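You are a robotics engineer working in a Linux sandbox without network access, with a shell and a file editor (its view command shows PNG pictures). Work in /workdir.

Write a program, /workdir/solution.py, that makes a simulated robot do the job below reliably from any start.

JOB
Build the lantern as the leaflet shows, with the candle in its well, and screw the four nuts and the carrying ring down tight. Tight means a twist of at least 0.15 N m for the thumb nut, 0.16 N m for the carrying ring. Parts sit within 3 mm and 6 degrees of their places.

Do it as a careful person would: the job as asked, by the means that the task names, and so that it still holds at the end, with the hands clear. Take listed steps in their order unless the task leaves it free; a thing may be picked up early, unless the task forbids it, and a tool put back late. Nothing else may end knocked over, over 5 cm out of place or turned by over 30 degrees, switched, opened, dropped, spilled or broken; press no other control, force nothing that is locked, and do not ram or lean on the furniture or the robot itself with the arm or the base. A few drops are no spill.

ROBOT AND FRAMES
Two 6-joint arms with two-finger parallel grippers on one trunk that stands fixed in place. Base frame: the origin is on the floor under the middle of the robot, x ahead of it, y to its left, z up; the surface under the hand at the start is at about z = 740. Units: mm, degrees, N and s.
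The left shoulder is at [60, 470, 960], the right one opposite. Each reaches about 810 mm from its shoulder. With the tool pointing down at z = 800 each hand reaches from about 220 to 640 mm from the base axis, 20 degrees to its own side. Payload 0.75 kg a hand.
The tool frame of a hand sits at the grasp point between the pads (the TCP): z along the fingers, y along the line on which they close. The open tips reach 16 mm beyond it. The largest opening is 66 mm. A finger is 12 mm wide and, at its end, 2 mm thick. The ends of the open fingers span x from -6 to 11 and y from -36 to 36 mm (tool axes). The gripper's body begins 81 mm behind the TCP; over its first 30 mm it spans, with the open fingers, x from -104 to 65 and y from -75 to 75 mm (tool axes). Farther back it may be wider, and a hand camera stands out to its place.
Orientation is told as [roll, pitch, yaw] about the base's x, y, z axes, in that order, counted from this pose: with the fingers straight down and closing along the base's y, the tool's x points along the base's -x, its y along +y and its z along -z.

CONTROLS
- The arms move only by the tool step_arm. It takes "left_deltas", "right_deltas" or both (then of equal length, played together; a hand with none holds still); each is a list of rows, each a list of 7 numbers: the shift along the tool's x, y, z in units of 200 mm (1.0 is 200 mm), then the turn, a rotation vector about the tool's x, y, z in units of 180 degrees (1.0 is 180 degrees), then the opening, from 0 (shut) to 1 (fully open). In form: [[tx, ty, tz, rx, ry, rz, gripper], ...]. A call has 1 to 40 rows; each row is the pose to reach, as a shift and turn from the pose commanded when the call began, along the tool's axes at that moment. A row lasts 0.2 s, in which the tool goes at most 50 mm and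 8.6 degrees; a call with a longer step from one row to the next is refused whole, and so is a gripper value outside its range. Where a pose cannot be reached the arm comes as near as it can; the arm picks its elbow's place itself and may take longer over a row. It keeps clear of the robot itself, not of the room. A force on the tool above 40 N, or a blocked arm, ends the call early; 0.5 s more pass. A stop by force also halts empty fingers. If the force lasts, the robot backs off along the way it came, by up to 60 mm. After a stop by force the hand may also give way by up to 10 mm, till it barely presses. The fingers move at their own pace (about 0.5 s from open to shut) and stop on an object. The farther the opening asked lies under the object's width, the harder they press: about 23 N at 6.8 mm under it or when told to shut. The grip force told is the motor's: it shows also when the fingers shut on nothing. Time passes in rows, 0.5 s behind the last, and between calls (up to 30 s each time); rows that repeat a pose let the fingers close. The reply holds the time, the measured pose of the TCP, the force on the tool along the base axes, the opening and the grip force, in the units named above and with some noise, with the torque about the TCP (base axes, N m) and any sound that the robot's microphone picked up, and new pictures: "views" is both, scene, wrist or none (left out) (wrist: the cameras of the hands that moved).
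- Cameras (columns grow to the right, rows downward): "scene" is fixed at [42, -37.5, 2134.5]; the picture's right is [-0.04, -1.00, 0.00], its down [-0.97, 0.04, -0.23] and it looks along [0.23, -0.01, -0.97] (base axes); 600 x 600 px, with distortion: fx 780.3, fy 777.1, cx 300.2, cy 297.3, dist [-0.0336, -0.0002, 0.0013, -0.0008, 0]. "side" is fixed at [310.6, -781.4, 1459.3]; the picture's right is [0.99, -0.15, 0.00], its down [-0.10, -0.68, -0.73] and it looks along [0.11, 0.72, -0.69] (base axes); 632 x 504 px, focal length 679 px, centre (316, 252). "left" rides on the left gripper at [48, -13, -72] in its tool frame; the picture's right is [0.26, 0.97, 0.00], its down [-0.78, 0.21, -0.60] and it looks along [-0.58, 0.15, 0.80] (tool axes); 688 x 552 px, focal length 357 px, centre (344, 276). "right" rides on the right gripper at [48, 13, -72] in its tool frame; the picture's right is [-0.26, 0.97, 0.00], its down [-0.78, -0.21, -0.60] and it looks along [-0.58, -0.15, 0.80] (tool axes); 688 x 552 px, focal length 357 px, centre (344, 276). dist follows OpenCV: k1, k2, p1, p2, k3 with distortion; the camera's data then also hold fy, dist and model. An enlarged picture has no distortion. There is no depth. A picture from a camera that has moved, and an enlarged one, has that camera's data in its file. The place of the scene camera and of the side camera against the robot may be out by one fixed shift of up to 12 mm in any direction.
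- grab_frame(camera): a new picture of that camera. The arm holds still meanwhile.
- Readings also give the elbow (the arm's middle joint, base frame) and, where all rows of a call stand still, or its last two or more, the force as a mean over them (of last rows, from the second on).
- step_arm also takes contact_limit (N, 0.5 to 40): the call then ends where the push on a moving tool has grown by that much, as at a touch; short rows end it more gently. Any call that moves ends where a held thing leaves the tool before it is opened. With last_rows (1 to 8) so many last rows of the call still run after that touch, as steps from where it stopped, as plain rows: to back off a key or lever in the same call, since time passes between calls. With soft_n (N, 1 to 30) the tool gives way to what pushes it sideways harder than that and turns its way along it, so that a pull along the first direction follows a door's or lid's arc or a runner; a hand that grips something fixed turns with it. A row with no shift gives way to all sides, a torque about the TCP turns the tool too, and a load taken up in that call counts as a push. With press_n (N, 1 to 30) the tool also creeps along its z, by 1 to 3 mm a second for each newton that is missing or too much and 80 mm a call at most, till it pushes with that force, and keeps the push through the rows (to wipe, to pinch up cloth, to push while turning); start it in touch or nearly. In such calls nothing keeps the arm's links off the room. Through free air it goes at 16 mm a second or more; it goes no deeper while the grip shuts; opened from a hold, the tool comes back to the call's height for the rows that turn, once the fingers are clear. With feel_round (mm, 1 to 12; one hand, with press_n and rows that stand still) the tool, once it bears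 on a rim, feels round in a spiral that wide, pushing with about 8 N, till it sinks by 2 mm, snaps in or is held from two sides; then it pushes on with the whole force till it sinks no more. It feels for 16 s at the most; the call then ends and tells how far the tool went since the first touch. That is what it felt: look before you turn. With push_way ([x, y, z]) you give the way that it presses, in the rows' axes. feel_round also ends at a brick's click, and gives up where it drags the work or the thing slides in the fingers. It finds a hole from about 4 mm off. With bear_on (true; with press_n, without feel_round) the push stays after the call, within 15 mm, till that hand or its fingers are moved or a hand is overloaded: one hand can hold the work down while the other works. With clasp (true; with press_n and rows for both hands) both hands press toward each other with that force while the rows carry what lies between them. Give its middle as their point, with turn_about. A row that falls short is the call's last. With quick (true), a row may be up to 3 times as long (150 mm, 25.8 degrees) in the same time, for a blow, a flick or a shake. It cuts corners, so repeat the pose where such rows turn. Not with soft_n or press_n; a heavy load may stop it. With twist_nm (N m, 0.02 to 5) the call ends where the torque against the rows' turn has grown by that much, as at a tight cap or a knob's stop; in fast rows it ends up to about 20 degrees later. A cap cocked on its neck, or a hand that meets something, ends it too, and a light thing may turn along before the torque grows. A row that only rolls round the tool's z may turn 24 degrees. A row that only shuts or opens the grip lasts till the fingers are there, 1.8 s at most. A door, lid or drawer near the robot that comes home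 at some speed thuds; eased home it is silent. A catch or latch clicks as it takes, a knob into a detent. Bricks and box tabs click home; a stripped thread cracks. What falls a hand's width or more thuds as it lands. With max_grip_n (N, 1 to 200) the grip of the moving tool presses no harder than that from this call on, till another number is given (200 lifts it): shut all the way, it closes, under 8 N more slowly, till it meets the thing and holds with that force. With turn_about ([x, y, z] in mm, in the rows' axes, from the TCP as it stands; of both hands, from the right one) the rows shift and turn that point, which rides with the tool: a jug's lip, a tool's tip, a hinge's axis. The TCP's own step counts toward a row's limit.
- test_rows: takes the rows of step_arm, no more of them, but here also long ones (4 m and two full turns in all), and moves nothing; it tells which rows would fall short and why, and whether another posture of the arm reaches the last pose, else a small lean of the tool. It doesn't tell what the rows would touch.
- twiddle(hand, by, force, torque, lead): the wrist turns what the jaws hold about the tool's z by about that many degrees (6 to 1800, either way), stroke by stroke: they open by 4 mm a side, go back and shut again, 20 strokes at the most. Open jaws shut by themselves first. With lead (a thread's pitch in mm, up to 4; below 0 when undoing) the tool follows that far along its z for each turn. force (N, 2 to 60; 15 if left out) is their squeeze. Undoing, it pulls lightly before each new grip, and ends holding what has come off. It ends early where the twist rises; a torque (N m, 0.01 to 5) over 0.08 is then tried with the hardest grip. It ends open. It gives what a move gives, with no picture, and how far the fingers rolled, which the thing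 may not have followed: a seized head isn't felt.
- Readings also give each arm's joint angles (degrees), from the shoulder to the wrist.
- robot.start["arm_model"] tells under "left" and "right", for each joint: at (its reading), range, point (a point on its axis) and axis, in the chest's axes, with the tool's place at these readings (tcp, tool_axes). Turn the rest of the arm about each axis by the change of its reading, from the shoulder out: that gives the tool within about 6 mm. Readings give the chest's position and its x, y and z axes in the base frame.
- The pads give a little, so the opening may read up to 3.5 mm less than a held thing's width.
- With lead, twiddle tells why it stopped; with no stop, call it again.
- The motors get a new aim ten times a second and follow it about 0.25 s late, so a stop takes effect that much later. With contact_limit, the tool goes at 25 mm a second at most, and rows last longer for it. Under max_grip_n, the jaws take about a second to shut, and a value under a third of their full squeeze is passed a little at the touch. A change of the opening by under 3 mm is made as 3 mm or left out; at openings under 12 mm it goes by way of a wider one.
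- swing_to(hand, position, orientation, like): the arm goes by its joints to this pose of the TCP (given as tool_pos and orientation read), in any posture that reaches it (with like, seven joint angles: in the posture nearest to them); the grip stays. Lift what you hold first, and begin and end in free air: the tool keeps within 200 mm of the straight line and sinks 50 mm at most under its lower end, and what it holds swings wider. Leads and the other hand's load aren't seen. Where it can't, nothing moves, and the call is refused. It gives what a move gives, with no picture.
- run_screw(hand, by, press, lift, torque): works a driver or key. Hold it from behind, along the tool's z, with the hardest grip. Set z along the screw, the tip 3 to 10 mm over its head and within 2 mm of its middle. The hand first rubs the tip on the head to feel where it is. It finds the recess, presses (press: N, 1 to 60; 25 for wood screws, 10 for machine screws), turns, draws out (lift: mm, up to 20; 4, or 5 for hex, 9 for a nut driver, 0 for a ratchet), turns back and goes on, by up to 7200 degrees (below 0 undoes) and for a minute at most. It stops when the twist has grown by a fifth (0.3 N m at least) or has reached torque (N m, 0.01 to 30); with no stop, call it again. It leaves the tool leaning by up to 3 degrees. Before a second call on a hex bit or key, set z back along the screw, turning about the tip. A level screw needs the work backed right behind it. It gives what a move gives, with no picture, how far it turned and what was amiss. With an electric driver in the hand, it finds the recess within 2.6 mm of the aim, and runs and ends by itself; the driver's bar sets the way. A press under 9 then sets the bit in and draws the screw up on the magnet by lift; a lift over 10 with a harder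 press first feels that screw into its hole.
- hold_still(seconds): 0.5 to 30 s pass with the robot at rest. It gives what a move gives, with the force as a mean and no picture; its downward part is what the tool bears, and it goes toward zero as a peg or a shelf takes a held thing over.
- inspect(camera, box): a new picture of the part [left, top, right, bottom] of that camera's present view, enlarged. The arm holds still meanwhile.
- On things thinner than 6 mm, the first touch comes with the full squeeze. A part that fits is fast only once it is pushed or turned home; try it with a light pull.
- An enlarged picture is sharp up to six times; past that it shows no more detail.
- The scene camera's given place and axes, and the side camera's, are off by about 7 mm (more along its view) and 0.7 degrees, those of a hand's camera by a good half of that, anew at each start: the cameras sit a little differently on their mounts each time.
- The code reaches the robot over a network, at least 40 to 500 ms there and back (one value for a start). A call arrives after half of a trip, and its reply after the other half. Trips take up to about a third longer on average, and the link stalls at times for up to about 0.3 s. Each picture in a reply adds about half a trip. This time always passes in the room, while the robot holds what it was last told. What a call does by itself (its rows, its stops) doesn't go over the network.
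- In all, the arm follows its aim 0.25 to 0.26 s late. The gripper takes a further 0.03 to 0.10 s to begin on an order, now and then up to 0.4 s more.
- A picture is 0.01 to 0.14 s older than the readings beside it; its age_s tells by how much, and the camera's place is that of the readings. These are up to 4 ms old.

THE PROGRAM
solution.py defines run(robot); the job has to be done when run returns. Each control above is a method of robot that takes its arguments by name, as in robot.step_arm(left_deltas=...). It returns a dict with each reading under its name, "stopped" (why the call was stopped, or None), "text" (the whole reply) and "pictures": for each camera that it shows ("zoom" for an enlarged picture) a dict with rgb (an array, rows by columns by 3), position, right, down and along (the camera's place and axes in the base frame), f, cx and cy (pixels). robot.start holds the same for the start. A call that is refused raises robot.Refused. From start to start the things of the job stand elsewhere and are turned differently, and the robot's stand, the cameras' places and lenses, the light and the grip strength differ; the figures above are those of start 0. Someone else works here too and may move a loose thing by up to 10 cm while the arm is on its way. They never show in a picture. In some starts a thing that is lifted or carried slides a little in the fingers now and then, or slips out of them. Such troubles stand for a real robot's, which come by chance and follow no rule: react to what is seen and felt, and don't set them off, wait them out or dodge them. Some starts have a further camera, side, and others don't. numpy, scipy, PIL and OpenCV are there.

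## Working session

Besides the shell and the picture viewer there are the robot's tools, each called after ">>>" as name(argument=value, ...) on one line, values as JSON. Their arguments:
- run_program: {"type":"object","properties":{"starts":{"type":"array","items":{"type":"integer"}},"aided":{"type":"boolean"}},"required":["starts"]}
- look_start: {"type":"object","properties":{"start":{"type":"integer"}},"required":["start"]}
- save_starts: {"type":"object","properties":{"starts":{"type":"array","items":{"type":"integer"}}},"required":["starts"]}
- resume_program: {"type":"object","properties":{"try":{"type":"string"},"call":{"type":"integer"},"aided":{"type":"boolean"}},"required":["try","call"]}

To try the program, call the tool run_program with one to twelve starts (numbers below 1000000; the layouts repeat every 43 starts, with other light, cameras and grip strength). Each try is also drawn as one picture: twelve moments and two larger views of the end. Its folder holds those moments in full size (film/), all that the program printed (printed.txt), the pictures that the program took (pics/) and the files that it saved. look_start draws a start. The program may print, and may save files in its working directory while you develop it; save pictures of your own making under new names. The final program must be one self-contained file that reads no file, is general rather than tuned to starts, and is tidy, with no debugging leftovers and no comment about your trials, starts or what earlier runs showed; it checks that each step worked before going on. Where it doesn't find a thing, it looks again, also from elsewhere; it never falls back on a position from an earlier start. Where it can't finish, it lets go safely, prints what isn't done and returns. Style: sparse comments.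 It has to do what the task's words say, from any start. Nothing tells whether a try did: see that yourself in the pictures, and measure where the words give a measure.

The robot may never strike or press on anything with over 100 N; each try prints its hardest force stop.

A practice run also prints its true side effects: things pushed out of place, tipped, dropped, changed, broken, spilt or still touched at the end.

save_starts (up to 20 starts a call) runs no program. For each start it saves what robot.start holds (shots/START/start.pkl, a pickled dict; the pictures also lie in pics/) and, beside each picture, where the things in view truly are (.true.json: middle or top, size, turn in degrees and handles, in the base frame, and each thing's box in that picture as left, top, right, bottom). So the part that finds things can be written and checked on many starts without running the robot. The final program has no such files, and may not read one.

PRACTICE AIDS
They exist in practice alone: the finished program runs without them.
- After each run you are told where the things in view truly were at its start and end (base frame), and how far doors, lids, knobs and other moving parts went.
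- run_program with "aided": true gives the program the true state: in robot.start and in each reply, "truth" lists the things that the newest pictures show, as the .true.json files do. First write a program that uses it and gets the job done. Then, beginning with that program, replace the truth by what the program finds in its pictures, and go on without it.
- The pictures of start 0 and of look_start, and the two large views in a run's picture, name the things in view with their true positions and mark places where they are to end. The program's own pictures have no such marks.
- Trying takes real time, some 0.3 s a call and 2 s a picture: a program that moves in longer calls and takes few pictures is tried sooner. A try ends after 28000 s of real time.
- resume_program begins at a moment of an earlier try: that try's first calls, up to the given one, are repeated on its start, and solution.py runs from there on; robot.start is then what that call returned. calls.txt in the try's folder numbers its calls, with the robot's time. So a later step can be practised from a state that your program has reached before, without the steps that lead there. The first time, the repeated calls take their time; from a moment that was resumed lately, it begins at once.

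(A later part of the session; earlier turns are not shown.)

```bash
cd /workdir; cat dev/src/50_arm.py dev/src/60_plan.py
```

```text
# ---------------------------------------------------------------- the arms

FRICTION = np.array([0.15, 0.65, 0.3, 0.15, 0.2, 0.2])
STIFFNESS = np.array([43, 265, 227, 78, 37, 10.4])
LOWEST = np.array([-150, -95, 25, -110, 12, -165])
HIGHEST = np.array([150, 66, 170, 110, 121, 165])
PARKED = np.array([-70.0, -35, 110, 0, 95, -50])
FLEX = np.array([0.3, 0.3, 0.3, 0.06, 0.06, 0.06])


def between(A, B, t):
    return pose(A[:3, 3] + t * (B[:3, 3] - A[:3, 3]), A[:3, :3] @ rot(t * rotvec(inv(A) @ B)))


def strides(arms, a, b):
    """The aims that lead from a to b in rows that are short enough."""
    x = np.array([untwist(inv(forward(arm.hand, p)) @ forward(arm.hand, q)) for arm, p, q in zip(arms, a, b)])
    ends = np.linspace(a, b, 2 + int(max(norm(x[:, :3]).max() / 46, norm(x[:, 3:]).max() / 8)))
    return [b] if len(ends) == 2 else [aim for p, q in zip(ends, ends[1:]) for aim in strides(arms, p, q)]


def play(paths, free=True, **options):
    """Takes arms along paths of joint readings, leading each joint by its friction. Returns why they stopped, if so."""
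    arms = list(paths)
    count = max(map(len, paths.values()))
    todo = [np.array([paths[arm][min(k, len(paths[arm]) - 1)] for arm in arms]) for k in range(count)]
    while todo:
        start = before = np.array([arm.q for arm in arms])
        aims = [np.array([arm.aim for arm in arms])]
        lead = aims[0] - start
        while todo and len(aims) < 36:
            lead = np.clip(lead + 4 * (todo[0] - before), -FRICTION, FRICTION)
            before = todo.pop(0)
            aims += strides(arms, aims[-1], before + lead)
        if len(aims) > 41:
            todo.insert(0, before)
        aims = np.array(aims[1:41])
        rows = {arm.hand + "_deltas": arm.rows(aims[:, k]) for k, arm in enumerate(arms)}
        reply = arms[0].robot.step_arm(**rows, **options)
        for k, arm in enumerate(arms):
            arm.read(reply)
            arm.aim = arm.q.copy() if reply["stopped"] else aims[-1, k]
            if free and not reply["stopped"]:
                lag = arm.aim - arm.q
                stuck = lag - np.clip(lag, -1.3 * FRICTION, 1.3 * FRICTION)
                arm.aim = arm.aim - np.where(abs(arm.q - start[k]) > 0.15, 0.7 * (lag - lead[k]), stuck)
        if reply["stopped"]:
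            return reply["stopped"]
    return None


class Arm:
    def __init__(self, robot, world, hand):
        self.robot, self.world, self.hand = robot, world, hand
        read = self.read_pose(robot.start)
        self.mount = inv(read) @ View(robot.start["pictures"][hand]).told
        self.joints = Joints(world, hand, inverse(hand, read))
        self.wrist = Frame(world, np.eye(4), self.joints, (1.2, 1.2, 0.7, 0.3, 0.3, 0.3))
        self.tool = Frame(world, np.eye(4), self.wrist, FLEX)
        self.camera = Frame(world, self.mount, self.tool, (2.8, 2.8, 4.9, 0.25, 0.25, 0.25))
        self.aim = self.q.copy()
        self.read(robot.start)
        self.opening, self.width, self.view = MAX_GAP, 0.0, None
        world.arms[hand] = self

    @property
    def q(self):
        return self.joints.q

    @property
    def T(self):
        return self.tool.T

    @property
    def held(self):
        return next((b for b in self.world.bodies if b.parent is self.tool), None)

    @property
    def parked(self):
        return abs(self.q - PARKED).max() < 8

    @property
    def gripping(self):
        return self.opening == 0 and max(self.width - 4.5, 0.6) < self.gap < self.width + 2.5

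    def read_pose(self, reply):
        turn = Rotation.from_euler("xyz", reply[self.hand + "_orientation"], degrees=True)
        return pose(reply[self.hand + "_tool_pos"], turn.as_matrix() @ TOOL_DOWN)

    def read(self, reply):
        self.gap = reply[self.hand + "_finger_gap"]
        self.force = np.array(reply.get(self.hand + "_mean force", reply[self.hand + "_contact_force"]))
        self.torque = reply[self.hand + "_moment"][2]
        self.arrive(self.read_pose(reply), np.delete(reply[self.hand + "_joint angles"], 2))
        return reply

    def arrive(self, read, near):
        q = inverse(self.hand, read, near)
        keep, at = np.exp(-norm(q - self.q) / 40), self.tool.at
        self.world.P[at] *= keep
        self.world.P[:, at] *= keep
        self.tool.loosen(FLEX * np.sqrt(1 - keep ** 2))
        self.tool.local = twist(keep * untwist(self.tool.local))
        self.joints.q = q
        self.joints.correct(0)

    def picture(self):
        self.view = View(self.robot.grab_frame(camera=self.hand)["pictures"][self.hand])
        self.arrive(self.view.told @ inv(self.mount), self.q)
        return self.view

    def sight_fingers(self, view):
        """Fixes the camera's place on the hand by the fingertips in its picture."""
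        H = self.tool.jacobian_in(self.camera)
        cov = H @ self.world.P @ H.T + FIT_NOISE
        edges = self.world.edges(view, [(fingertips_shape(self.gap), np.eye(4))], [])
        fit = match(view, inv(self.camera.local), edges, cov, cov)
        if fit.share > 0.7:
            self.world.absorb(H, cov, fit.x, fit.info)
        return fit.share > 0.7

    def fingers(self, T):
        return [(T @ pose(side * self.gap / 2 * Y), solid) for side, solid in FINGERS.items()]

    def solids(self, q=None):
        q = self.q if q is None else q
        T, points, limbs = self.pose_at(q), chain(self.hand, q + self.joints.offsets)[2], []
        for a, b in (points[1:3], points[2:4]):
            z = unit(b - a)
            y = unit(np.cross(Z, z))
            limbs.append((pose(a, np.array([np.cross(y, z), y, z]).T), LIMB))
        return self.fingers(T) + [(T, s) for s in PALM + [LENS]] + limbs

    def skin(self, q=None):
        return np.vstack([apply(T, solid.skin(20)) for T, solid in self.solids(q)])

    def solve(self, T):
        """The readings at which the tool truly has the pose T."""
        nominal = shifted(inv(self.joints.parent.T) @ T @ inv(self.wrist.local @ self.tool.local), shoulder(self.hand))
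        return inverse(self.hand, nominal) - self.joints.offsets

    def pose_at(self, q):
        flange = shifted(forward(self.hand, q + self.joints.offsets), -shoulder(self.hand))
        return self.joints.parent.T @ flange @ self.wrist.local @ self.tool.local

    def strain(self, T):
        """How awkward each of the poses T is; infinite where the arm cannot take it."""
        q = self.solve(T)
        cost = ((np.maximum(60 - q[..., 2], 0) / 20) ** 2 + (q[..., 3] / 70) ** 2 + ((180 - lean_of(T)) / 28) ** 2
                + (np.maximum(35 - q[..., 4], 0) / 15) ** 2 + (np.maximum(abs(q[..., 5]) - 110, 0) / 35) ** 2)
        return np.where(((q > LOWEST) & (q < HIGHEST)).all(-1), cost, np.inf)

    def play(self, path, **options):
        return play({self: path}, **options)

    def rows(self, aims):
        back = inv(forward(self.hand, self.aim))
        return [[*map(float, untwist(back @ forward(self.hand, q)) / (200, 200, 200, 180, 180, 180)),
                 self.opening / MAX_GAP] for q in aims]

    def line(self, T, step=30.0, start=None):
        A = self.T if start is None else start
        x = untwist(inv(A) @ T)
        n = int(max(1, np.ceil(norm(x[:3]) / step), np.ceil(norm(x[3:]) / min(6, step))))
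        return [self.solve(between(A, T, (k + 1) / n)) for k in range(n)]

    def curve(self, corners, step=38.0):
        """Rows along straight pieces in joint space, eased at both ends."""
        qs = np.vstack([np.linspace(a, b, 25)[1:] for a, b in zip([self.q] + corners, corners)])
        qs = np.vstack([self.q, qs])
        poses = [forward(self.hand, q) for q in qs]
        steps = np.array([untwist(inv(A) @ B) for A, B in zip(poses, poses[1:])])
        effort = np.max([norm(steps[:, :3]) / step, norm(steps[:, 3:]) / 7.2, abs(np.diff(qs, axis=0)).max(1) / 14], 0)
        effort = np.r_[0, np.cumsum(effort + 1e-9)]
        pace = np.ones(int(np.ceil(effort[-1])) + 1)
        pace[[0, -1]] = 0.5
        marks = np.cumsum(pace) / pace.sum() * effort[-1]
        return list(np.array([np.interp(marks, effort, q) for q in qs.T]).T)

    def move(self, T, step=30.0, **options):
        path = self.line(T, step)
        return self.play(path + path[-1:], **options)

    def settle(self, T, point=(0, 0, 0), within=0.6, tries=6):
        """Corrects until a point of the tool is within so many mm of where it lies with the tool at T."""
        for _ in range(tries):
            miss = apply(T, point) - apply(self.T, point)
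            if norm(miss * (1, 1, 0.6)) < within and norm(rotvec(inv(self.T) @ T)) < 0.3 + within / 2:
                return True
            if self.move(T):
                break
        return False

    def sway(self, T, point, press, reach, turn=(0, 0), rows=12, lead_in=()):
        """Bears down from T with a force that grows from press[0] to press[1], while a point of the tool
        sways by reach in all directions, rocks by turn[0] and twists by turn[1]."""
        q, at = self.solve(T), apply(T, point)
        _, axes, pivots = chain(self.hand, q + self.joints.offsets)
        J = np.cross(axes, at - pivots) / 1000
        give = np.degrees(J / STIFFNESS[:, None])
        soft = give[:, :2] * np.array([1, 0, 0, 1, 1, 1])[:, None]
        soft = soft @ np.linalg.inv(1000 * np.radians(J[:, :2].T @ soft))
        sink = -give[:, 2] + 0.5 * soft @ (1000 * np.radians(J[:, :2].T @ give[:, 2]))
        spin = np.array([self.solve(turned(T, axis, at)) - q for axis in (X, Y, Z)]).T
        path, phase = list(lead_in), rng.uniform(0, 360)
        for k in range(1, rows + 1):
            force, size = (np.interp(k, (1, rows), x) for x in (press, reach))
            side = np.sin(k * np.pi / 3) * heading(phase + 11 * k)
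            angles = turn[0] * np.cross(side, Z) + turn[1] * np.sin(k * np.pi / 4) * Z
            path.append(q + force * sink + soft @ (size * side[:2]) + spin @ angles)
        return self.play(path + path[-1:], free=False)

    def roll(self, angle, step, **options):
        """Turns the wrist alone; a positive angle tightens."""
        ends = np.linspace(0, angle * SIDE[self.hand], int(abs(angle) / step) + 2)[1:]
        aims = self.aim + np.outer(np.r_[ends, ends[-1]], np.arange(6) == 5)
        reply = self.read(self.robot.step_arm(**{self.hand + "_deltas": self.rows(aims)}, **options))
        self.aim = self.q.copy() if reply["stopped"] else aims[-1]
        return reply["stopped"]

    def bear(self, force):
        """Pushes what the hand holds with about this force."""
        _, axes, pivots = chain(self.hand, self.q + self.joints.offsets)
        levers = np.cross(axes, apply(self.T, PAD) - pivots) / 1000
        self.play([self.q + np.degrees(levers @ force / STIFFNESS)], free=False)

    def twist_felt(self):
        return np.mean([self.read(self.robot.hold_still(seconds=0.5))[self.hand + "_moment"][2] for _ in range(4)])

    def shut(self, width):
        self.width = width
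        self.grip(0)

    def rise(self, height):
        self.move(self.pose_at(raised(self, self.T, self.T[2, 3] + height)), step=15)

    def grip(self, opening):
        self.opening = opening
        self.read(self.robot.step_arm(**{self.hand + "_deltas": self.rows([self.aim] * 2)}))


# ---------------------------------------------------------------- planning

FINGER_SKIN = {side: solid.skin(5) for side, solid in FINGERS.items()}
PALM_SKIN = np.vstack([solid.skin(14) for solid in PALM + [LENS]])
LANTERN = np.vstack([Solid(box((-72, -72, 0), (72, 72, 158))).skin(4), Solid(prism(28, 150, 210)).skin(4)])


def hand_points(gap):
    return np.vstack([P + side * gap / 2 * Y for side, P in FINGER_SKIN.items()] + [PALM_SKIN])


class Relief:
    """The heights of all that stands on the table, widened by a margin."""
    CELL, ORIGIN, SIZE = 2.0, np.array([-300, -1100]), (700, 1100)

    def __init__(self, world, but=(), site=None, walls=np.zeros((0, 3))):
        P = [apply(b.T, b.shape.skin) for b in world.bodies if b not in but and b.parent not in world.tools]
        P = np.vstack(P + [walls + 1000 * Z] + ([] if site is None else [apply(site, LANTERN)]))
        self.plain, self.widened, self.known = np.full(self.SIZE, TABLE, np.float32), {}, {}
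        (x0, x1), (y0, y1) = self.cells(PLATFORM.points[[0, -1]])
        self.plain[x0:x1, y0:y1] = PLATFORM.points[-1, 2] + 28
        np.maximum.at(self.plain, self.cells(P), P[:, 2])

    def cells(self, P):
        at = np.clip((P[..., :2] - self.ORIGIN) / self.CELL, 0, np.array(self.SIZE) - 1).astype(int)
        return at[..., 0], at[..., 1]

    def height(self, P, margin):
        if margin not in self.widened:
            size = 2 * int(round(margin / self.CELL)) + 1
            self.widened[margin] = cv2.dilate(self.plain, cv2.getStructuringElement(cv2.MORPH_ELLIPSE, (size, size)))
        return self.widened[margin][self.cells(P)]

    def room(self, P, margin):
        return (P[..., 2] - self.height(P, margin)).min(-1)

    def crowding(self, T, gap, least=4):
        """How tight it is for a hand at T; infinite with less than the least margin."""
        key = (gap, least, *np.rint(T[:3] * (100, 100, 100, 2)).ravel())
            P = apply(T, hand_points(gap))
            P[-len(PALM_SKIN):, 2] -= 4
            steps = ((least, np.inf), (8, 2.7), (16, 0.7))
            self.known[key] = next((cost for margin, cost in steps if self.room(P, margin) < 0.2), 0)


class Grasps:
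    """Ways to hold a part: the tool's pose in its frame to take it, and once the pads have squared it."""

    def __init__(self, width, yaws, tilts, spots, skews=((0, 0),), clearance=9, deeper=0):
        self.width, self.opening = width, min(width + 2 * clearance, MAX_GAP)
        taken, held, costs = [], [], []
        for (spot, cost), yaw, tilt, (lean, turn) in product(spots, yaws, tilts, skews):
            spot = spot if np.ndim(spot) == 2 else pose(spot)
            G = pose(R=rot(tilt * Y) @ TOOL_DOWN) @ pose(deeper * Z - PAD)
            taken.append(pose(R=rot(lean * X)) @ spot @ flat(0, 0, 0, yaw + turn) @ G)
            held.append(spot @ flat(0, 0, 0, yaw) @ G)
            costs.append(cost + abs(lean) + abs(turn))
        self.taken, self.held, self.costs = map(np.array, (taken, held, costs))


def both_ways(*tilts):
    return [0] + [sign * t for t in tilts for sign in (1, -1)]


def hoop_spots():
    """Where the hoop of a lying ring can be pinched."""
    rest = ways_to_rest("ring")[0][0]
    for angle in range(-100, 101, 25):
        out = rot(angle * Y) @ Z
        x, y, z = apply(rest, 28.7 * Z + 15 * out)
        across = rest[:3, :3] @ out
        for height in (3.6, 5.2, 7):
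            yield inv(rest) @ flat(x, y, height, np.degrees(np.arctan2(-across[0], across[1]))), 3 + abs(height - z + 1) / 2


ROUND, SQUARE = range(0, 360, 15), range(0, 360, 90)
STEEP, FLAT = both_ways(12, 22, 31, 39, 46), both_ways(45, 55, 65, 78, 90, 106)[1:]
GRASPS = {
    "post": Grasps(22, SQUARE, STEEP, [((0, 0, 62), 0), ((0, 0, 78), 0.5), ((0, 0, 95), 1.5), ((0, 0, 106), 3)]),
    "pane": Grasps(3, (0, 180), STEEP + [55, -55], [((0, 0, 76), 0), ((0, 0, 84), 0.5), ((0, 0, 92), 2), ((0, 0, 102), 4)]
                   + [((x, 0, z), z / 12) for x in (-22, 22) for z in (84, 102)], clearance=11),
    "candle": Grasps(44, ROUND, STEEP, [((0, 0, 42), 0), ((0, 0, 51), 0.7)], clearance=8),
    "roof": Grasps(34, SQUARE, STEEP, [((0, 0, 27), 0), ((0, 0, 33), 1)]),
    "cowl": Grasps(54, ROUND, STEEP, [((0, 0, 3.6), 0), ((0, 0, 5.2), 0.3), ((0, 0, 7.5), 1.5)]),
    "nut": Grasps(20.5, ROUND, STEEP, [((0, 0, 7), 0), ((0, 0, 9), 1)]),
    "ring": Grasps(24, (0, 180), STEEP, [((0, 0, 5), 0), ((0, 0, 7), 0.5)]),
    "base": Grasps(5.5, ROUND, STEEP, [((0, 0, 128), 0)], clearance=11),
}
FAR_PANE = Grasps(3, (0, 180), both_ways(39, 46, 55)[1:], [((x, 0, z), 10) for x in (-32, 32) for z in (92, 102)],
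                  list(product(both_ways(4), both_ways(5))), 16)
ROLLED = [side + roll for side in (90, 270) for roll in both_ways(11, 22, 33)]
LYING_GRASPS = {
    "post": [Grasps(22, (90, 270), FLAT, [((0, 0, 75), 0), ((0, 0, 100), 1)], deeper=3)],
    "candle": [Grasps(44, ROUND, FLAT, [((0, 0, 40), 0)], clearance=8, deeper=8)],
    "nut": [Grasps(20.5, ROUND, FLAT + both_ways(120, 133, 141, 160)[1:] + [180],
                   [((0, 0, 7.5), 0), ((0, 0, 5), 1)], deeper=1),
            Grasps(13, (0, 180), STEEP + [55, -55], [(pose(6.5 * Z, rot(-90 * X)), 4)], [(0, 0), (0, 15), (0, -15)], 10)],
    "ring": [Grasps(24, ROLLED, FLAT + [122, -122, 138, -138], [((0, 0, 6), 0)], clearance=12, deeper=4.5),
             Grasps(6, (0, 180), STEEP, hoop_spots(), clearance=6.5)],
}


class Move:
    """One way to take a part to a pose."""

    def __init__(self, cost, arm, grasps, k, target):
        self.cost, self.arm, self.target = cost, arm, target
        self.taken, self.held, self.width, self.opening = grasps.taken[k], grasps.held[k], grasps.width, grasps.opening


def grasps_for(body, T):
    """The grasps for a body at T. Only the first set suits a move to its seat."""
    if lean_of(T) < 30:
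        return [GRASPS[body.kind]] + [FAR_PANE] * (body.kind == "pane")
    return LYING_GRASPS.get(body.kind, [])


def standoff(body, T, tool):
    """How far above its grasp the hand is clear of a body at T."""
    return max(30.0, apply(T, body.shape.points)[:, 2].max() + 14 - apply(tool, TIP * Z)[..., 2])


def upright(arm, points):
    """Poses of a hand that points straight down, with its pads at the points and its wrist not rolled."""
    out = unit((points - shoulder(arm.hand)) * (1, 1, 0))
    T = np.zeros(out.shape[:-1] + (4, 4))
    T[..., :3, 0], T[..., :3, 1], T[..., :3, 2], T[..., :3, 3], T[..., 3, 3] = -out, np.cross(Z, out), -Z, points + PAD[2] * Z, 1
    return T


def move_costs(arm, grasps, T, targets, rise, watched):
    """How awkward each grasp is for each target. A watched move is better with the camera looking down."""
    picks = T @ grasps.taken
    costs = grasps.costs + arm.strain(picks) + 0.3 * arm.strain(shifted(picks, 50 * Z)) + 8 * abs(picks[:, 2, 1])
    ks = np.flatnonzero(np.isfinite(costs) & (abs(picks[:, 2, 1]) < 0.3) & (lean_of(picks) > 120))
    puts = targets[None] @ grasps.held[ks, None]
    table = np.full((len(picks), len(targets)), np.inf)
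    table[ks] = (costs[ks, None] + 0.5 * (arm.strain(puts) + arm.strain(shifted(puts, rise * Z)))
                 + abs(arm.solve(puts)[..., 5] - arm.solve(picks[ks])[:, None, 5]) / 150
                 + watched * (np.maximum(-puts[..., 2, 0] - 0.15, 0) / 0.13) ** 2)
    return table


def release(relief, body, T, fresh):
    """The cost of letting a part go with the hand at T, and how far above T that is best done.
    A pane that comes fresh to its grooves can slide down the last bit by itself."""
    gap, least = GRASPS[body.kind].width + 8, 8 if body.kind == "candle" else 4
    heights = (20, 10, 0) if fresh and body.kind == "pane" else (0,)
    return min(((relief.crowding(shifted(T, h * Z), gap, least) + h / 10, h) for h in heights), key=lambda pair: pair[0])


def plan_move(arms, body, T, targets, rise, before, after, watched=False, margin=4):
    """The best way to take a body from T to one of the targets, arriving from rise mm above it."""
    best, limit = None, 45
    for grasps in grasps_for(body, T)[:1 if watched else 2]:
        costs = np.array([move_costs(arm, grasps, T, np.array(targets), rise, watched) + 0.5 * (arm.q[0] < -30)
                          for arm in arms])
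        for a, k, j in zip(*np.unravel_index(np.argsort(costs, axis=None), costs.shape)):
            if costs[a, k, j] >= limit:
                break
            cost = costs[a, k, j] + before.crowding(T @ grasps.taken[k], grasps.opening, margin)
            if cost < limit:
                cost += release(after, body, targets[j] @ grasps.held[k], norm((T - targets[j])[:2, 3]) > 15)[0]
            if cost < limit:
                best, limit = Move(cost, arms[a], grasps, k, targets[j]), cost
    return best


def least_costs(arms, body, targets, rise):
    """For each target, how awkward the best watched move of a body is, whatever stands about."""
    return np.min([np.full(len(targets), 25)] + [move_costs(arm, grasps, body.T, np.array(targets), rise, True).min(0)
                                                 for arm in arms for grasps in grasps_for(body, body.T)[:1]], 0)


def plan_carry(arms, base, site, relief):
    """How both hands can take the base by two opposite rods: the poses it goes through and each hand's grasp."""
    grasps, outline, best = GRASPS["base"], base.shape.solids[0].skin(8), (np.inf, None, None)
    hand = hand_points(grasps.opening)[::4]
    for turn in wrap(yaw_of(site) - yaw_of(base.T), 90) + np.array([0, 90, -90]):
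        for late in (0, 0.8, 0.4):
            ts = np.linspace(0, 1, 16)
            way = np.array([flat(*base.p + t * (site[:3, 3] - base.p), yaw_of(base.T) + turn * np.clip((t - late) / (1 - late), 0, 1))
                            for t in ts])
            lift = 16 + max(relief.height(apply(T, outline), 8).max() for T in way) - TABLE
            for a, b in CORNERS:
                cost, holds = abs(turn) / 30 + late + (lift / 20) ** 2, []
                for arm, rod in zip(arms, (flat(50 * a, 50 * b, 0), flat(-50 * a, -50 * b, 0))):
                    G = rod @ grasps.held
                    apart = ((hand @ G[:, :3, :3].transpose(0, 2, 1) + G[:, None, :3, 3]) @ unit(rod[:3, 3])).min(1)
                    costs = sum(arm.strain(shifted(T @ G, lift * Z)) for T in way[::5]) / 2 + np.maximum(45 - apart, 0) / 5
                    costs[(apart < 25) | (np.ptp([arm.solve(T @ G)[:, 5] for T in way[::3]], axis=0) > 200)] = np.inf
                    k = next((k for k in np.argsort(costs)[:20]
                              if all(np.isfinite(relief.crowding(T @ G[k], grasps.opening)) for T in way[::15])), None)
                    cost += np.inf if k is None else costs[k]
                    holds.append(G[k])
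                if cost < best[0]:
                    best = cost, [way[0], *shifted(way, lift * Z), way[-1]], holds
    return best


def raised(arm, T, z):
    """Joint angles for T lifted to z, drawn in toward the shoulder where that is out of reach."""
    T = shifted(T, max(z - T[2, 3], 0) * Z)
    w = apply(T, -HAND * Z) - shoulder(arm.hand)
    spare = np.sqrt(max(597 ** 2 - w[2] ** 2, 1)) - norm(w[:2])
    return np.clip(arm.solve(shifted(T, min(spare, 0) * unit(w * (1, 1, 0)))), LOWEST, HIGHEST)


def route(arm, q, relief, floor=0):
    """The corners of a way to the joint angles q that clears the table's things."""
    load = [apply(b.local, b.shape.hull) for b in arm.world.bodies if b.parent is arm.tool]
    P = np.vstack([hand_points(max(arm.gap, arm.opening))[::3]] + load)

    def room(q):
        return relief.room(apply(arm.pose_at(q), P), 16)

    start, end = arm.T, arm.pose_at(q)
    best = None
    for z in range(int(max(min(start[2, 3], end[2, 3]), floor)), 1240, 25):
        tops = [raised(arm, T, z) if T[2, 3] < z else at for T, at in ((start, arm.q), (end, q))]
        count = int(max(norm(start[:3, 3] - end[:3, 3]) / 18, abs(tops[0] - tops[1]).max() / 7)) + 2
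        least = min(room(at) for at in np.linspace(*tops, count))
        if best is None or least > best[0]:
            best = least, z
        if least > (12 if count < 5 else 24):
            break
    up, down = ([raised(arm, T, z) for z in np.arange(best[1], T[2, 3] + 5, -45)] for T in (start, end))
    return up[::-1] + down + [q]
```

```bash
cd /workdir; cat dev/src/70_hands.py
```

```text
# ---------------------------------------------------------------- seeing and handling

BIG = ("base", "rack", "board", "roof")
SMALL = ("candle", "cowl", "nut", "ring")


class Moved(Trouble):
    """A part is not where it was planned to be taken."""


class Hands:
    """Looking, travelling, taking and letting go."""

    def __init__(self, robot):
        self.robot, self.world = robot, World()
        self.arms = [Arm(robot, self.world, hand) for hand in SIDE]
        self.base = self.world.one("base")
        self.cameras = {name: Frame(self.world, View(picture).told, None, (7, 7, 12, 0.7, 0.7, 0.7))
                        for name, picture in robot.start["pictures"].items() if name not in SIDE}
        self.front, self.area, self.places = 170.0, AREA, None

    def sight(self, name):
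        def enlarge(box):
            return View(self.robot.inspect(camera=name, box=box)["pictures"]["zoom"])
        return Sight(self.world, View(self.robot.grab_frame(camera=name)["pictures"][name]), self.cameras[name], enlarge)

    def look(self, arm, *wanted, wary=True):
        """Corrects the estimate by a picture of the hand's camera. Returns the bodies that were seen."""
        world, view, camera, seen = self.world, arm.picture(), arm.camera, []
        marks = [b for b in world.bodies if b.kind in BIG and b.parent is None]
        apart = [b for b in wanted if b not in marks]
        if max(np.sqrt(np.diag(b.doubt_in(camera))[:3]).max() for b in marks[:2]) > 6:
            world.measure(view, camera, [b for mark in marks for b in mark.load()], noise=ROUGH_NOISE, least=0.45)
        for body in sorted(marks, key=lambda b: b in wanted):
            group = [b for b in body.load() if b.kind != "pane" and not any(map(b.under, apart))]
            if world.measure(view, camera, group if body is self.base else [body], wary=wary and body in wanted).good:
                seen.append(body)
        for body in apart:
            edge_on = body.kind == "pane" and abs(unit(camera.p - body.middle) @ body.T[:3, 1]) < 0.3
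            group = [b for b in body.load() if b is body or b not in apart]
            if world.measure(view, camera, group, 0.5, wary and body is apart[-1],
                             noise=EDGE_ON_NOISE if edge_on else FIT_NOISE).good:
                seen.append(body)
        return seen

    def eyes(self, arm, body):
        """This hand and one that stands by, the one that sees the body better first."""
        eyes = [arm] + [other for other in self.arms if other is not arm and not other.parked]
        return eyes[::-1] if body.kind == "pane" else eyes

    def sees(self, arm, body):
        seen = False
        for eye in self.eyes(arm, body):
            seen |= body in self.look(eye, body, wary=not seen)
        return seen

    def stand_by(self, arm, point, facing, weight):
        """Brings the free hand to where it sees a point from the side, best along facing, clear of the working arm."""
        other = next(other for other in self.arms if other is not arm)
        self.park(other)
        relief, lens = Relief(self.world, walls=arm.skin()), other.camera.local
        ray, options = lens[:3, :3] @ unit((0, -0.25, 1)), []
        for toward in range(0, 360, 12):
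            for tilt in (22, 32, 42):
                R = rot(toward * Z) @ rot(-tilt * Y) @ TOOL_DOWN
                askew = weight * (1 - abs(R @ ray @ facing)) ** 2
                options += [(askew + far / 60, pose(point - R @ (lens[:3, 3] + far * ray), R))
                            for far in (230, 270, 310, 360) if askew < 4.3]
        costs, poses = map(np.array, zip(*options))
        costs = costs + 0.5 * other.strain(poses)
        for q in other.solve(poses[np.argsort(costs)[:np.isfinite(costs).sum()]]):
            if relief.room(other.skin(q), 40) > 25:
                path = other.curve(route(other, q, Relief(self.world), 1050))
                if all(relief.room(other.skin(at), 30) > 10 for at in path):
                    return other.play(path + path[-1:])

    def park(self, *arms):
        arms = [arm for arm in arms if not arm.parked]
        if arms:
            relief = Relief(self.world) if self.world.bodies else None
            play({arm: arm.curve(route(arm, PARKED, relief, 1050) if relief else [raised(arm, arm.T, 1060), PARKED])
                  for arm in arms})

    def travel(self, arm, T, alone=True):
        if alone:
            self.park(*(other for other in self.arms if other is not arm))
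        floor = 1050 if arm.q[0] < -30 else 0
        path = arm.curve(route(arm, arm.solve(T), Relief(self.world), floor))
        if arm.play(path + path[-1:]):
            raise Trouble("the arm was stopped on its way")

    def vantage(self, arm, point, distance=290, roll=0, lowest=1000):
        """A pose from which the hand's camera shows a point above the fingers."""
        toward = np.degrees(np.arctan2(*(point - shoulder(arm.hand))[1::-1]))
        ray = arm.camera.local[:3, :3] @ unit((0, -0.3, 1))
        poses = []
        for yaw in range(-150, 151, 30):
            for tilt in range(-15, 50, 15):
                R = rot(tilt * np.cross(-Z, heading(toward))) @ rot((0, 0, toward + yaw)) @ TOOL_DOWN
                poses += [(abs(yaw - roll) / 25 + abs(far - distance) / 40,
                           pose(point - R @ (arm.camera.local[:3, 3] + far * ray), R))
                          for far in range(distance - 40, distance + 200, 40)]
        costs, poses = map(np.array, zip(*poses))
        costs = costs + arm.strain(poses) + np.where(poses[:, 2, 3] < lowest, np.inf, 0)
        return poses[costs.argmin()] if np.isfinite(costs.min()) else None

    def nearest_arm(self, point):
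        return min(self.arms, key=lambda arm: norm(point - shoulder(arm.hand)))

    def best_arm(self, point):
        return min(self.arms, key=lambda arm: arm.strain(upright(arm, point)))

    def calibrate(self, arm):
        """Learns how the arm's readings are out, from views of the parts with the wrist in several postures."""
        marks = [b for b in self.world.bodies if b.kind in BIG]
        point = (self.base.p + min(marks, key=lambda b: norm(b.p - shoulder(arm.hand))).p) / 2
        for roll in (-90, 0, 90):
            self.travel(arm, self.vantage(arm, point, 330, roll))
            arm.sight_fingers(arm.picture())
            self.look(arm)

    def discover(self, sight, bodies, any_way=False):
        """Looks for the lost ones of some bodies in a picture: in seats that they were near, on the table, in other seats."""
        world, given_up = self.world, set()
        for body in bodies:
            if not body.found and body.kind not in given_up:
                last, ways = body.T, ways_to_rest(body.kind)[:None if any_way or body.tumbled else 1]
                seats = [s for s in world.slots.get(body.kind, []) + world.seats.get(body.kind, [])
                         if self.places is not None and s.empty]
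                near = [s for s in seats if norm(s.T[:3, 3] - body.p) < 30 or min(s.T[2, 3], body.p[2]) > TABLE + 130]
                relief = Relief(world, world.parts["leaflet"]) if body.tumbled else None
                if not (sight.finds_in(body, near) or sight.discover(body, ways, self.area, relief)
                        or sight.finds_in(body, [s for s in seats if s not in near])):
                    body.local = last
                    given_up.add(body.kind)
        return all(body.found for body in bodies)

    def search(self, bodies):
        """Looks for lost things with the fixed cameras, and then with the hands from many places."""
        if all(body.found for body in bodies):
            return
        self.park(*self.arms)
        if any(self.discover(self.sight(name), bodies) for name in self.cameras):
            return
        points = grid((240, -520), (660, 460), 190).reshape(-1, 3)
        lost = next(body for body in bodies if not body.found)
        points = sorted(points, key=lambda point: norm(point - lost.p))
        for roll in (0, 120):
            for point in sorted(points[:6], key=lambda p: p[1]) + sorted(points[6:], key=lambda p: p[1]):
                arm = self.nearest_arm(point)
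                T = self.vantage(arm, point, roll=roll)
                if T is not None:
                    self.travel(arm, T)
                    if self.base.found:
                        self.look(arm)
                    if self.discover(Sight(self.world, arm.picture(), arm.camera), bodies, any_way=roll > 0):
                        return
        raise Trouble(f"the {next(body.kind for body in bodies if not body.found)} was not found")

    def map_table(self):
        """The places between the parts, and in front of them, where something may be set down."""
        P = np.vstack([apply(b.T, b.shape.points) for b in self.world.bodies if b.kind != "leaflet"])[:, :2]
        self.area = np.maximum(P.min(0) - 130, AREA[0]), np.minimum(P.max(0) + 130, AREA[1])
        P = np.vstack([P, P * (0, 1)])
        planes = ConvexHull(P).equations
        places = grid((max(self.front + 35, 225), AREA[0][1]), AREA[1], 12).reshape(-1, 3)
        self.places = places[(places[:, :2] @ planes[:, :2].T + planes[:, 2]).max(1) < -20]

    def read_grooves(self, post, view, camera, bonus, noise=FIT_NOISE):
        """Turns a post's estimate to where its grooves fit best."""
        others = [post.local @ flat(0, 0, 0, yaw) for yaw in (90, 180, 270)]
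        if self.world.prefer(view, camera, post, others, bonus, noise):
            post.put(post.local, post.parent, (1, 1, 0.3, 0.2, 0.2, 1.5))

    def set_down(self, arm, body, target):
        """Stands a held body on the table."""
        self.travel(arm, shifted(target, 25 * Z) @ inv(body.local))
        self.check_hold(arm, body)
        body.slacken(2)
        self.look(arm, body)
        T = target @ inv(body.local)
        arm.move(shifted(T, 3 * Z), step=10)
        arm.sway(T, PAD, (1, 2), (0, 0), rows=2, lead_in=arm.line(T, 2))
        self.let_go(arm, body, arm.width + 14)
        body.rest(level(body.T, ways_to_rest(body.kind)), 3, 4)
        self.confirm(arm, body)

    def approach(self, arm, body, T, alone=True):
        """Brings a hand to T, over a body, and makes sure that the body is still there."""
        before = body.T
        self.travel(arm, T, alone)
        body.nudge(1.5, 1.5)
        self.confirm(arm, body)
        if body.kind == "post":
            self.read_grooves(body, arm.view, arm.camera, 3)
        if body.kind == "nut" and body.parent is None and body.pinch is not None:
            if self.world.prefer(arm.view, arm.camera, body, [body.local @ pose(13 * Z, rot(180 * Y))], 3, ROUGH_NOISE):
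                body.rest(body.T)
        if norm(body.p - before[:3, 3]) > 12 or norm(rotvec(inv(before) @ body.T)) > 12:
            raise Moved(f"the {body.kind} has moved")

    def reach_for(self, move, body):
        goal = body.T @ move.taken
        move.arm.opening = move.opening
        self.approach(move.arm, body, shifted(goal, standoff(body, body.T, goal) * Z))

    def confirm(self, arm, body):
        """Makes sure that a body is at or near its estimate."""
        if not self.sees(arm, body):
            body.forget()
            found = self.discover(Sight(self.world, arm.view, arm.camera), [body])
            raise (Moved if found else Trouble)(f"the {body.kind} is not where it was")
        body.tumbled = False

    def close_on(self, move, body):
        arm, goal = move.arm, body.T @ move.taken
        arm.move(shifted(goal, 4 * Z), step=18)
        arm.move(goal, step=3)
        arm.settle(goal, PAD, 1.5, 2)
        arm.shut(move.width)
        if not arm.gripping:
            body.nudge(5, 5)
            raise Trouble(f"the {body.kind} was not grasped")
        body.pinch, body.tumbled = move.held, True
        body.square(arm.tool)

    def lift(self, arm, body):
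        arm.move(shifted(arm.T, (34 if body.kind in ("pane", "post") else 22) * Z), step=15)
        self.check_hold(arm, body)

    @staticmethod
    def check_hold(arm, body):
        if not arm.gripping:
            raise Trouble(f"the {body.kind} is not in the fingers")

    def let_go(self, arm, body, opening):
        """Eases off, opens and draws the hand up."""
        arm.play([arm.q], free=False)
        body.attach(None)
        arm.grip(min(opening, MAX_GAP))
        arm.move(shifted(arm.T, standoff(body, body.T, arm.T) * Z), step=15)
```

```bash
cd /workdir; sed -n 1,290p dev/src/80_job.py
```

```text
# ---------------------------------------------------------------- the lantern

# A twist (N m) as high as the second shows at once that a screw is tight; a lower one has to be met several times.
TIGHT = (0.165, 0.24)


def ways_to_set_down(body):
    """Groups of poses in which a part may be left on the table: nearer to upright if it can, or else as it lies."""
    rests, up = [rest for rest, _ in ways_to_rest(body.kind)], body.T[2, :3]
    same = [rest for rest in rests if rest[2, :3] @ up > 0.8]
    if body.kind == "pane":
        return []
    if body.kind == "ring" or lean_of(body.T) < 30:
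        return [same or rests]
    if body.kind != "nut":
        return [rests[:1], same or rests[1:]]
    # a nut is turned a quarter at a time, and tips over the last few degrees by itself
    rolled = [rests[2] @ flat(0, 0, 0, roll) for roll in range(0, 360, 60)]
    goals, same = (rolled, rests[1:2]) if lean_of(body.T) > 135 else (rests[:1], rolled)
    return [[resting("nut", rotvec(goal[:3, :3] @ rot(12 * unit(np.cross(up, goal[2, :3]))))) for goal in goals], same]


class Job(Hands):
    def __init__(self, robot):
        super().__init__(robot)
        self.seats = self.world.seats
        self.surveyed, self.site, self.home = False, None, None

    def survey(self):
        parts = [body for kind in BIG + SMALL for body in self.world.parts[kind]]
        self.park(*self.arms)
        sights = [self.sight(name) for name in self.cameras]
        for sight in sights:
            self.discover(sight, parts[:4])
        self.search(parts[:4])
        any(sight.find_leaflet() for sight in sights)
        for sight in sights[1:]:
            for body in parts[:4]:
                sight.confirms(body, near=(12, 3))
        for sight in sights:
            self.discover(sight, parts)
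        self.front = sights[0].table_front()
        for post in self.world.parts["post"]:
            self.read_grooves(post, sights[0].close_up([post]), sights[0].camera, 1.5, ROUGH_NOISE)
        for arm in self.arms:
            self.calibrate(arm)
        self.search(parts)
        self.map_table()
        self.surveyed = True

    def site_costs(self, sites):
        """How awkward it is to screw at each of these poses of the base, and how near other things are."""
        world = self.world
        small = [body for kind in SMALL for body in world.parts[kind]]
        relief = Relief(world, [self.base] + small)
        foot = Solid(box((-72, -72, 0), (72, 72, 1))).skin(24) @ sites[:, :3, :3].transpose(0, 2, 1) + sites[:, None, :3, 3]
        costs = sum(weight * (relief.height(foot, margin).max(1) > TABLE + 1)
                    for margin, weight in ((10, 1000), (26, 3), (44, 1)))
        spare = foot[..., 0].min(1) - self.front
        costs = costs + np.maximum(20 - spare, 0) / 10 + 1000 * (spare < 0) * (norm(sites[:, :3, 3] - self.base.p) > 1)
        for body in small:
            inside = abs(np.einsum("nji,nj->ni", sites[:, :3, :3], body.middle - sites[:, :3, 3])[:, :2]).max(1)
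            costs = costs + 1.5 * (inside < 100 + body.shape.solids[0].radius)
        for point in [(50 * a, 50 * b, 185) for a, b in CORNERS] + [(0, 0, 255)]:
            at = sites[:, :3, :3] @ point + sites[:, :3, 3]
            costs = costs + np.min([arm.strain(upright(arm, at)) for arm in self.arms], 0)
        return costs

    def choose_site(self):
        """Where the lantern is best built."""
        here = self.base.T
        places = grid((240, here[1, 3] - 140), (480, here[1, 3] + 140), 10).reshape(-1, 3)
        sites = np.array([here] + [flat(*p, yaw) for p in places for yaw in range(0, 90, 15)])
        costs = self.site_costs(sites) + norm(sites[:, :3, 3] - here[:3, 3]) / 120 - 3.5 * (np.arange(len(sites)) == 0)
        picked = [k for k in np.argsort(costs)[:600:4] if costs[k] < 500]
        sites, costs = sites[picked], costs[picked]
        for kind in ("post", "pane", "roof"):
            targets = [T for site in sites for T in self.seat_targets(kind, site)]
            bodies = self.world.parts[kind]
            table = np.array([least_costs(self.arms, body, targets, self.seats[kind][0].entry + 12) for body in bodies])
            table = table.reshape(len(bodies), len(sites), len(bodies), -1).min(3).transpose(1, 0, 2)
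            costs = costs + [0.7 * t[linear_sum_assignment(t)].sum() for t in table]
        best, least = here, np.inf
        for k in np.argsort(costs)[:15]:
            if costs[k] < least:
                carry = plan_carry(self.arms, self.base, sites[k], self.cleared(sites[k]))[0] if picked[k] else 5
                if costs[k] + 0.3 * (carry - 5) < least:
                    best, least = sites[k], costs[k] + 0.3 * (carry - 5)
        return best

    def in_the_way(self, site):
        """The small parts that lie on the site, or too near it to be taken later."""
        found = []
        for body in (b for kind in SMALL for b in self.world.parts[kind]):
            gap = abs(apply(inv(site) @ body.T, body.shape.points)[:, :2]).max(1).min() - 72
            if gap < 25 or (gap < 90 and not self.can_take(body, body.T, site)):
                found.append(body)
        return found

    def cleared(self, site):
        small = [b for kind in SMALL for b in self.world.parts[kind]]
        return Relief(self.world, [self.base] + [b for b in small if abs(apply(inv(site), b.middle)[:2]).max() < 100])

    def seat_targets(self, kind, site=None, only=None):
        """The poses that a part of this kind may be brought to, with the lantern at site."""
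        found = []
        for seat in [only] if only else self.seats[kind]:
            local = seat.local if seat.parent is self.base else self.seats["roof"][0].local @ seat.local
            if seat.body is None:
                found += seat.targets(seat.T if site is None else site @ local)
        return found

    def can_take(self, body, T, site=None, seat=None):
        """The best move of a body from T to its seat: now, or once the lantern stands at site."""
        targets, rise = self.seat_targets(body.kind, site, seat), self.seats[body.kind][0].entry + 12
        before = Relief(self.world, [body] + [self.base] * (site is not None), site)
        after = before if site is None else Relief(self.world, self.world.bodies)
        return plan_move(self.arms, body, T, targets[::1 + len(targets) // 30], rise, before, after, True)

    def make_room(self):
        self.search([body for kind in BIG + SMALL for body in self.world.parts[kind]])
        self.site = self.choose_site()
        for body in self.in_the_way(self.site):
            self.ferry(body)
        if norm(self.site[:3, 3] - self.base.p) > 3:
            self.move_base()
        self.site, self.home = None, self.base.T

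    def free_places(self, body, rest, relief):
        """Where on the table there is room for a body in the pose rest, the handiest places first."""
        size = int(norm(apply(rest, body.shape.points)[:, :2]).max())
        places = self.places[relief.height(self.places, size + 18) < TABLE + 1]
        strain = np.min([arm.strain(upright(arm, places + 20 * Z)) for arm in self.arms], 0).clip(0, 9)
        hemmed = sum(relief.height(places, size + margin) > TABLE + 30 for margin in (36, 60, 90))
        picked = []
        for place in places[np.argsort(norm(places - body.p) / 150 + strain + hemmed)]:
            if len(picked) < 30 and all(norm(place - other) > 40 for other in picked):
                picked.append(place)
        return picked

    def stopovers(self, body):
        """Free slots, and then free places on the table: for each, the poses that the body may take there."""
        for slot in self.world.slots.get(body.kind, []):
            if slot.empty:
                yield slot, slot.targets()
        for rests in ways_to_set_down(body):
            rests = [shifted(rest, -apply(rest, body.shape.middle) * (1, 1, 0)) for rest in rests]
            for place in self.free_places(body, rests[0], Relief(self.world, [body], self.site)):
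                yield None, [flat(*place, yaw) @ rest for rest in rests for yaw in range(0, 360, 30)]

    def ferries(self, body, seat, margin):
        """Moves to stopovers, each with its slot and the cost of going on from there to the seat."""
        def onward(T):
            move = self.can_take(body, T if slot else level(T, ways_to_rest(body.kind)), self.site, seat)
            return move.cost if move else 60 + lean_of(T) / 4

        before, after, options = Relief(self.world, [body]), Relief(self.world, [body], self.site), []
        for slot, targets in self.stopovers(body):
            move = plan_move(self.arms, body, body.T, targets, 30, before, after, margin=margin)
            if move and lean_of(move.target) > 30:
                costs = np.resize([onward(T) for T in targets[:12]], len(targets))
                targets = [T for T, cost in zip(targets, costs) if cost < min(costs) + 5]
                move = plan_move(self.arms, body, body.T, targets, 30, before, after, margin=margin) or move
            if move:
                options.append((move, slot, onward(move.target)))
            if sum(1 if cost < 60 else 0.3 for _, _, cost in options) >= 4:
                break
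        return options

    def ferry(self, body, seat=None, limit=np.inf):
        """Sets a part down where it is easier than limit to bring it to its seat. Tells whether it did."""
        options = [option for option in self.ferries(body, seat, 4) if option[2] < limit]
        if limit < np.inf and (not options or body.ferried > 1):
            return False
        options = options or self.ferries(body, seat, 0)
        if not options or body.ferried > 9:
            body.forget()
            raise Trouble(f"the {body.kind} cannot be brought to its place")
        move, slot, _ = min(options, key=lambda option: 0.5 * option[0].cost + option[2])
        self.reach_for(move, body)
        self.close_on(move, body)
        self.stow(move.arm, body, slot, move.target)
        body.ferried += 1
        return True

    def stow(self, arm, body, slot, target):
        if slot:
            self.insert(arm, body, slot, target)
        else:
            self.lift(arm, body)
            self.set_down(arm, body, target)

    def move_base(self):
        """Carries the base to the site with both hands."""
        base, grasps = self.base, GRASPS["base"]
        _, way, holds = plan_carry(self.arms, base, self.site, Relief(self.world, [base]))
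        if way is None:
            raise Trouble("the base cannot be carried")
        for arm, G in zip(self.arms, holds):
            arm.opening = grasps.opening
            self.approach(arm, base, shifted(base.T @ G, 45 * Z), alone=arm is self.arms[0])
        way[0], way[1] = base.T, shifted(base.T, (way[1][2, 3] - TABLE) * Z)
        goals = [base.T @ G for G in holds]
        play({arm: arm.line(T, 12) for arm, T in zip(self.arms, goals)})
        for arm, T in zip(self.arms, goals):
            arm.settle(T, PAD, 1.2, 3)
        for arm in self.arms:
            arm.shut(grasps.width)
            self.check_hold(arm, base)
        way = [between(A, B, t) for A, B in zip(way, way[1:]) for t in np.linspace(0, 1, 2 + int(norm(B[:3, 3] - A[:3, 3]) / 8))[1:]]
        stopped = play({arm: [arm.solve(T @ G) for T in way + way[-1:]] for arm, G in zip(self.arms, holds)}, free=False)
        base.rest(level(between(*(arm.T @ inv(G) for arm, G in zip(self.arms, holds)), 0.5), ways_to_rest("base")), 4, 2)
        for arm in self.arms:
            arm.play([arm.q], free=False)
            arm.grip(grasps.opening)
        play({arm: arm.line(shifted(arm.T, 45 * Z), 12) for arm in self.arms})
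        if not self.sees(self.arms[0], base) or stopped:
            raise Trouble("the base did not arrive")

    def choose(self, kind):
        """The next part of a kind, its seat and the way there, if there is one."""
        loose = [b for b in self.world.parts[kind] if b.seat is None]
        self.search(loose)
        loose.sort(key=lambda b: norm(b.p - shoulder(self.nearest_arm(b.p).hand)))
        seats = [seat for seat in self.seats[kind] if seat.body is None]
        rise = seats[0].entry + 12
        table = np.array([[least_costs(self.arms, body, seat.targets(), rise).min() for seat in seats] for body in loose])
        pairs = [(body, seat) for body in loose for seat in seats if norm((body.p - seat.T[:3, 3])[:2]) < 15]
        pairs += [(body, seats[k]) for body, k in zip(loose, linear_sum_assignment(table)[1])]
        for body, seat in pairs + [(body, seat) for body in loose for seat in seats]:
            relief = Relief(self.world, [body])
            move = plan_move(self.arms, body, body.T, seat.targets(), rise, relief, relief, True)
            if move:
                return body, seat, move
            if kind == "post" and seat.guides(body) and abs(seat.miss(body)[2]) < 8:
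                return body, seat, None
        return loose[0], None, None

    def install(self, kind):
        body, seat, move = self.choose(kind)
        if seat is None:
            return self.ferry(body)
        if move is None:
            arm, at = self.best_arm(body.p + 120 * Z), body.p + 170 * Z
            self.approach(arm, body, upright(arm, at))
            if not seat.takes(body):
                return self.make_way(body)
        elif move.cost > 13 and not seat.guides(body) and self.ferry(body, seat, move.cost - 5):
            return
        else:
            self.reach_for(move, body)
            if not seat.takes(body):
                self.close_on(move, body)
                self.insert(move.arm, body, seat, move.target)
        body.attach(seat.parent)
        self.world.assume(body, seat.nearest(body), (0.5, 0.5, 20 if seat.thread else 0.05, 0.2, 0.2, 2))
        body.seat = seat
        if kind == "pane":
            self.review_posts(self.eyes(move.arm, body)[0], body)

    def review_posts(self, arm, pane):
        """Notes the posts beside a pane that the hand's last picture shows lifted onto the rims of their sockets."""
        for seat in self.seats["post"]:
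            post = seat.body
            beside = post and norm(post.p - pane.p) < 60
            if beside and self.world.prefer(arm.view, arm.camera, post, [shifted(seat.local, 5 * Z)], 5):
                post.seat = None
                post.loosen((0.5, 0.5, 3, 0.5, 0.5, 5))

    def make_way(self, post):
        """Takes out one of the panes that hem a post in."""
        panes = [pane for pane in self.world.parts["pane"] if pane.seat and norm(pane.p - post.p) < 60]
        if not panes:
            raise Trouble("the post cannot be grasped")
        panes[-1].seat = None
        self.ferry(panes[-1])

    def insert(self, arm, body, seat, target):
        """Brings a held body into a seat or slot, lets go and checks that it stays."""
        guided = seat.guides(body)
        if not guided:
            self.lift(arm, body)
            self.travel(arm, shifted(target, (seat.T[2, 3] + seat.entry + 12 - target[2, 3]) * Z) @ inv(body.local))
            self.check_hold(arm, body)
        if body.kind == "pane" or seat.thread:
            facing = seat.T[:3, 1] if body.kind == "pane" else np.cross(arm.T[:3, 1], Z)
            self.stand_by(arm, apply(seat.T, (seat.entry + 10) * Z), facing, 12 if body.kind == "pane" else 3)
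        if not self.watch(arm, body, seat, 2) and not guided:
```

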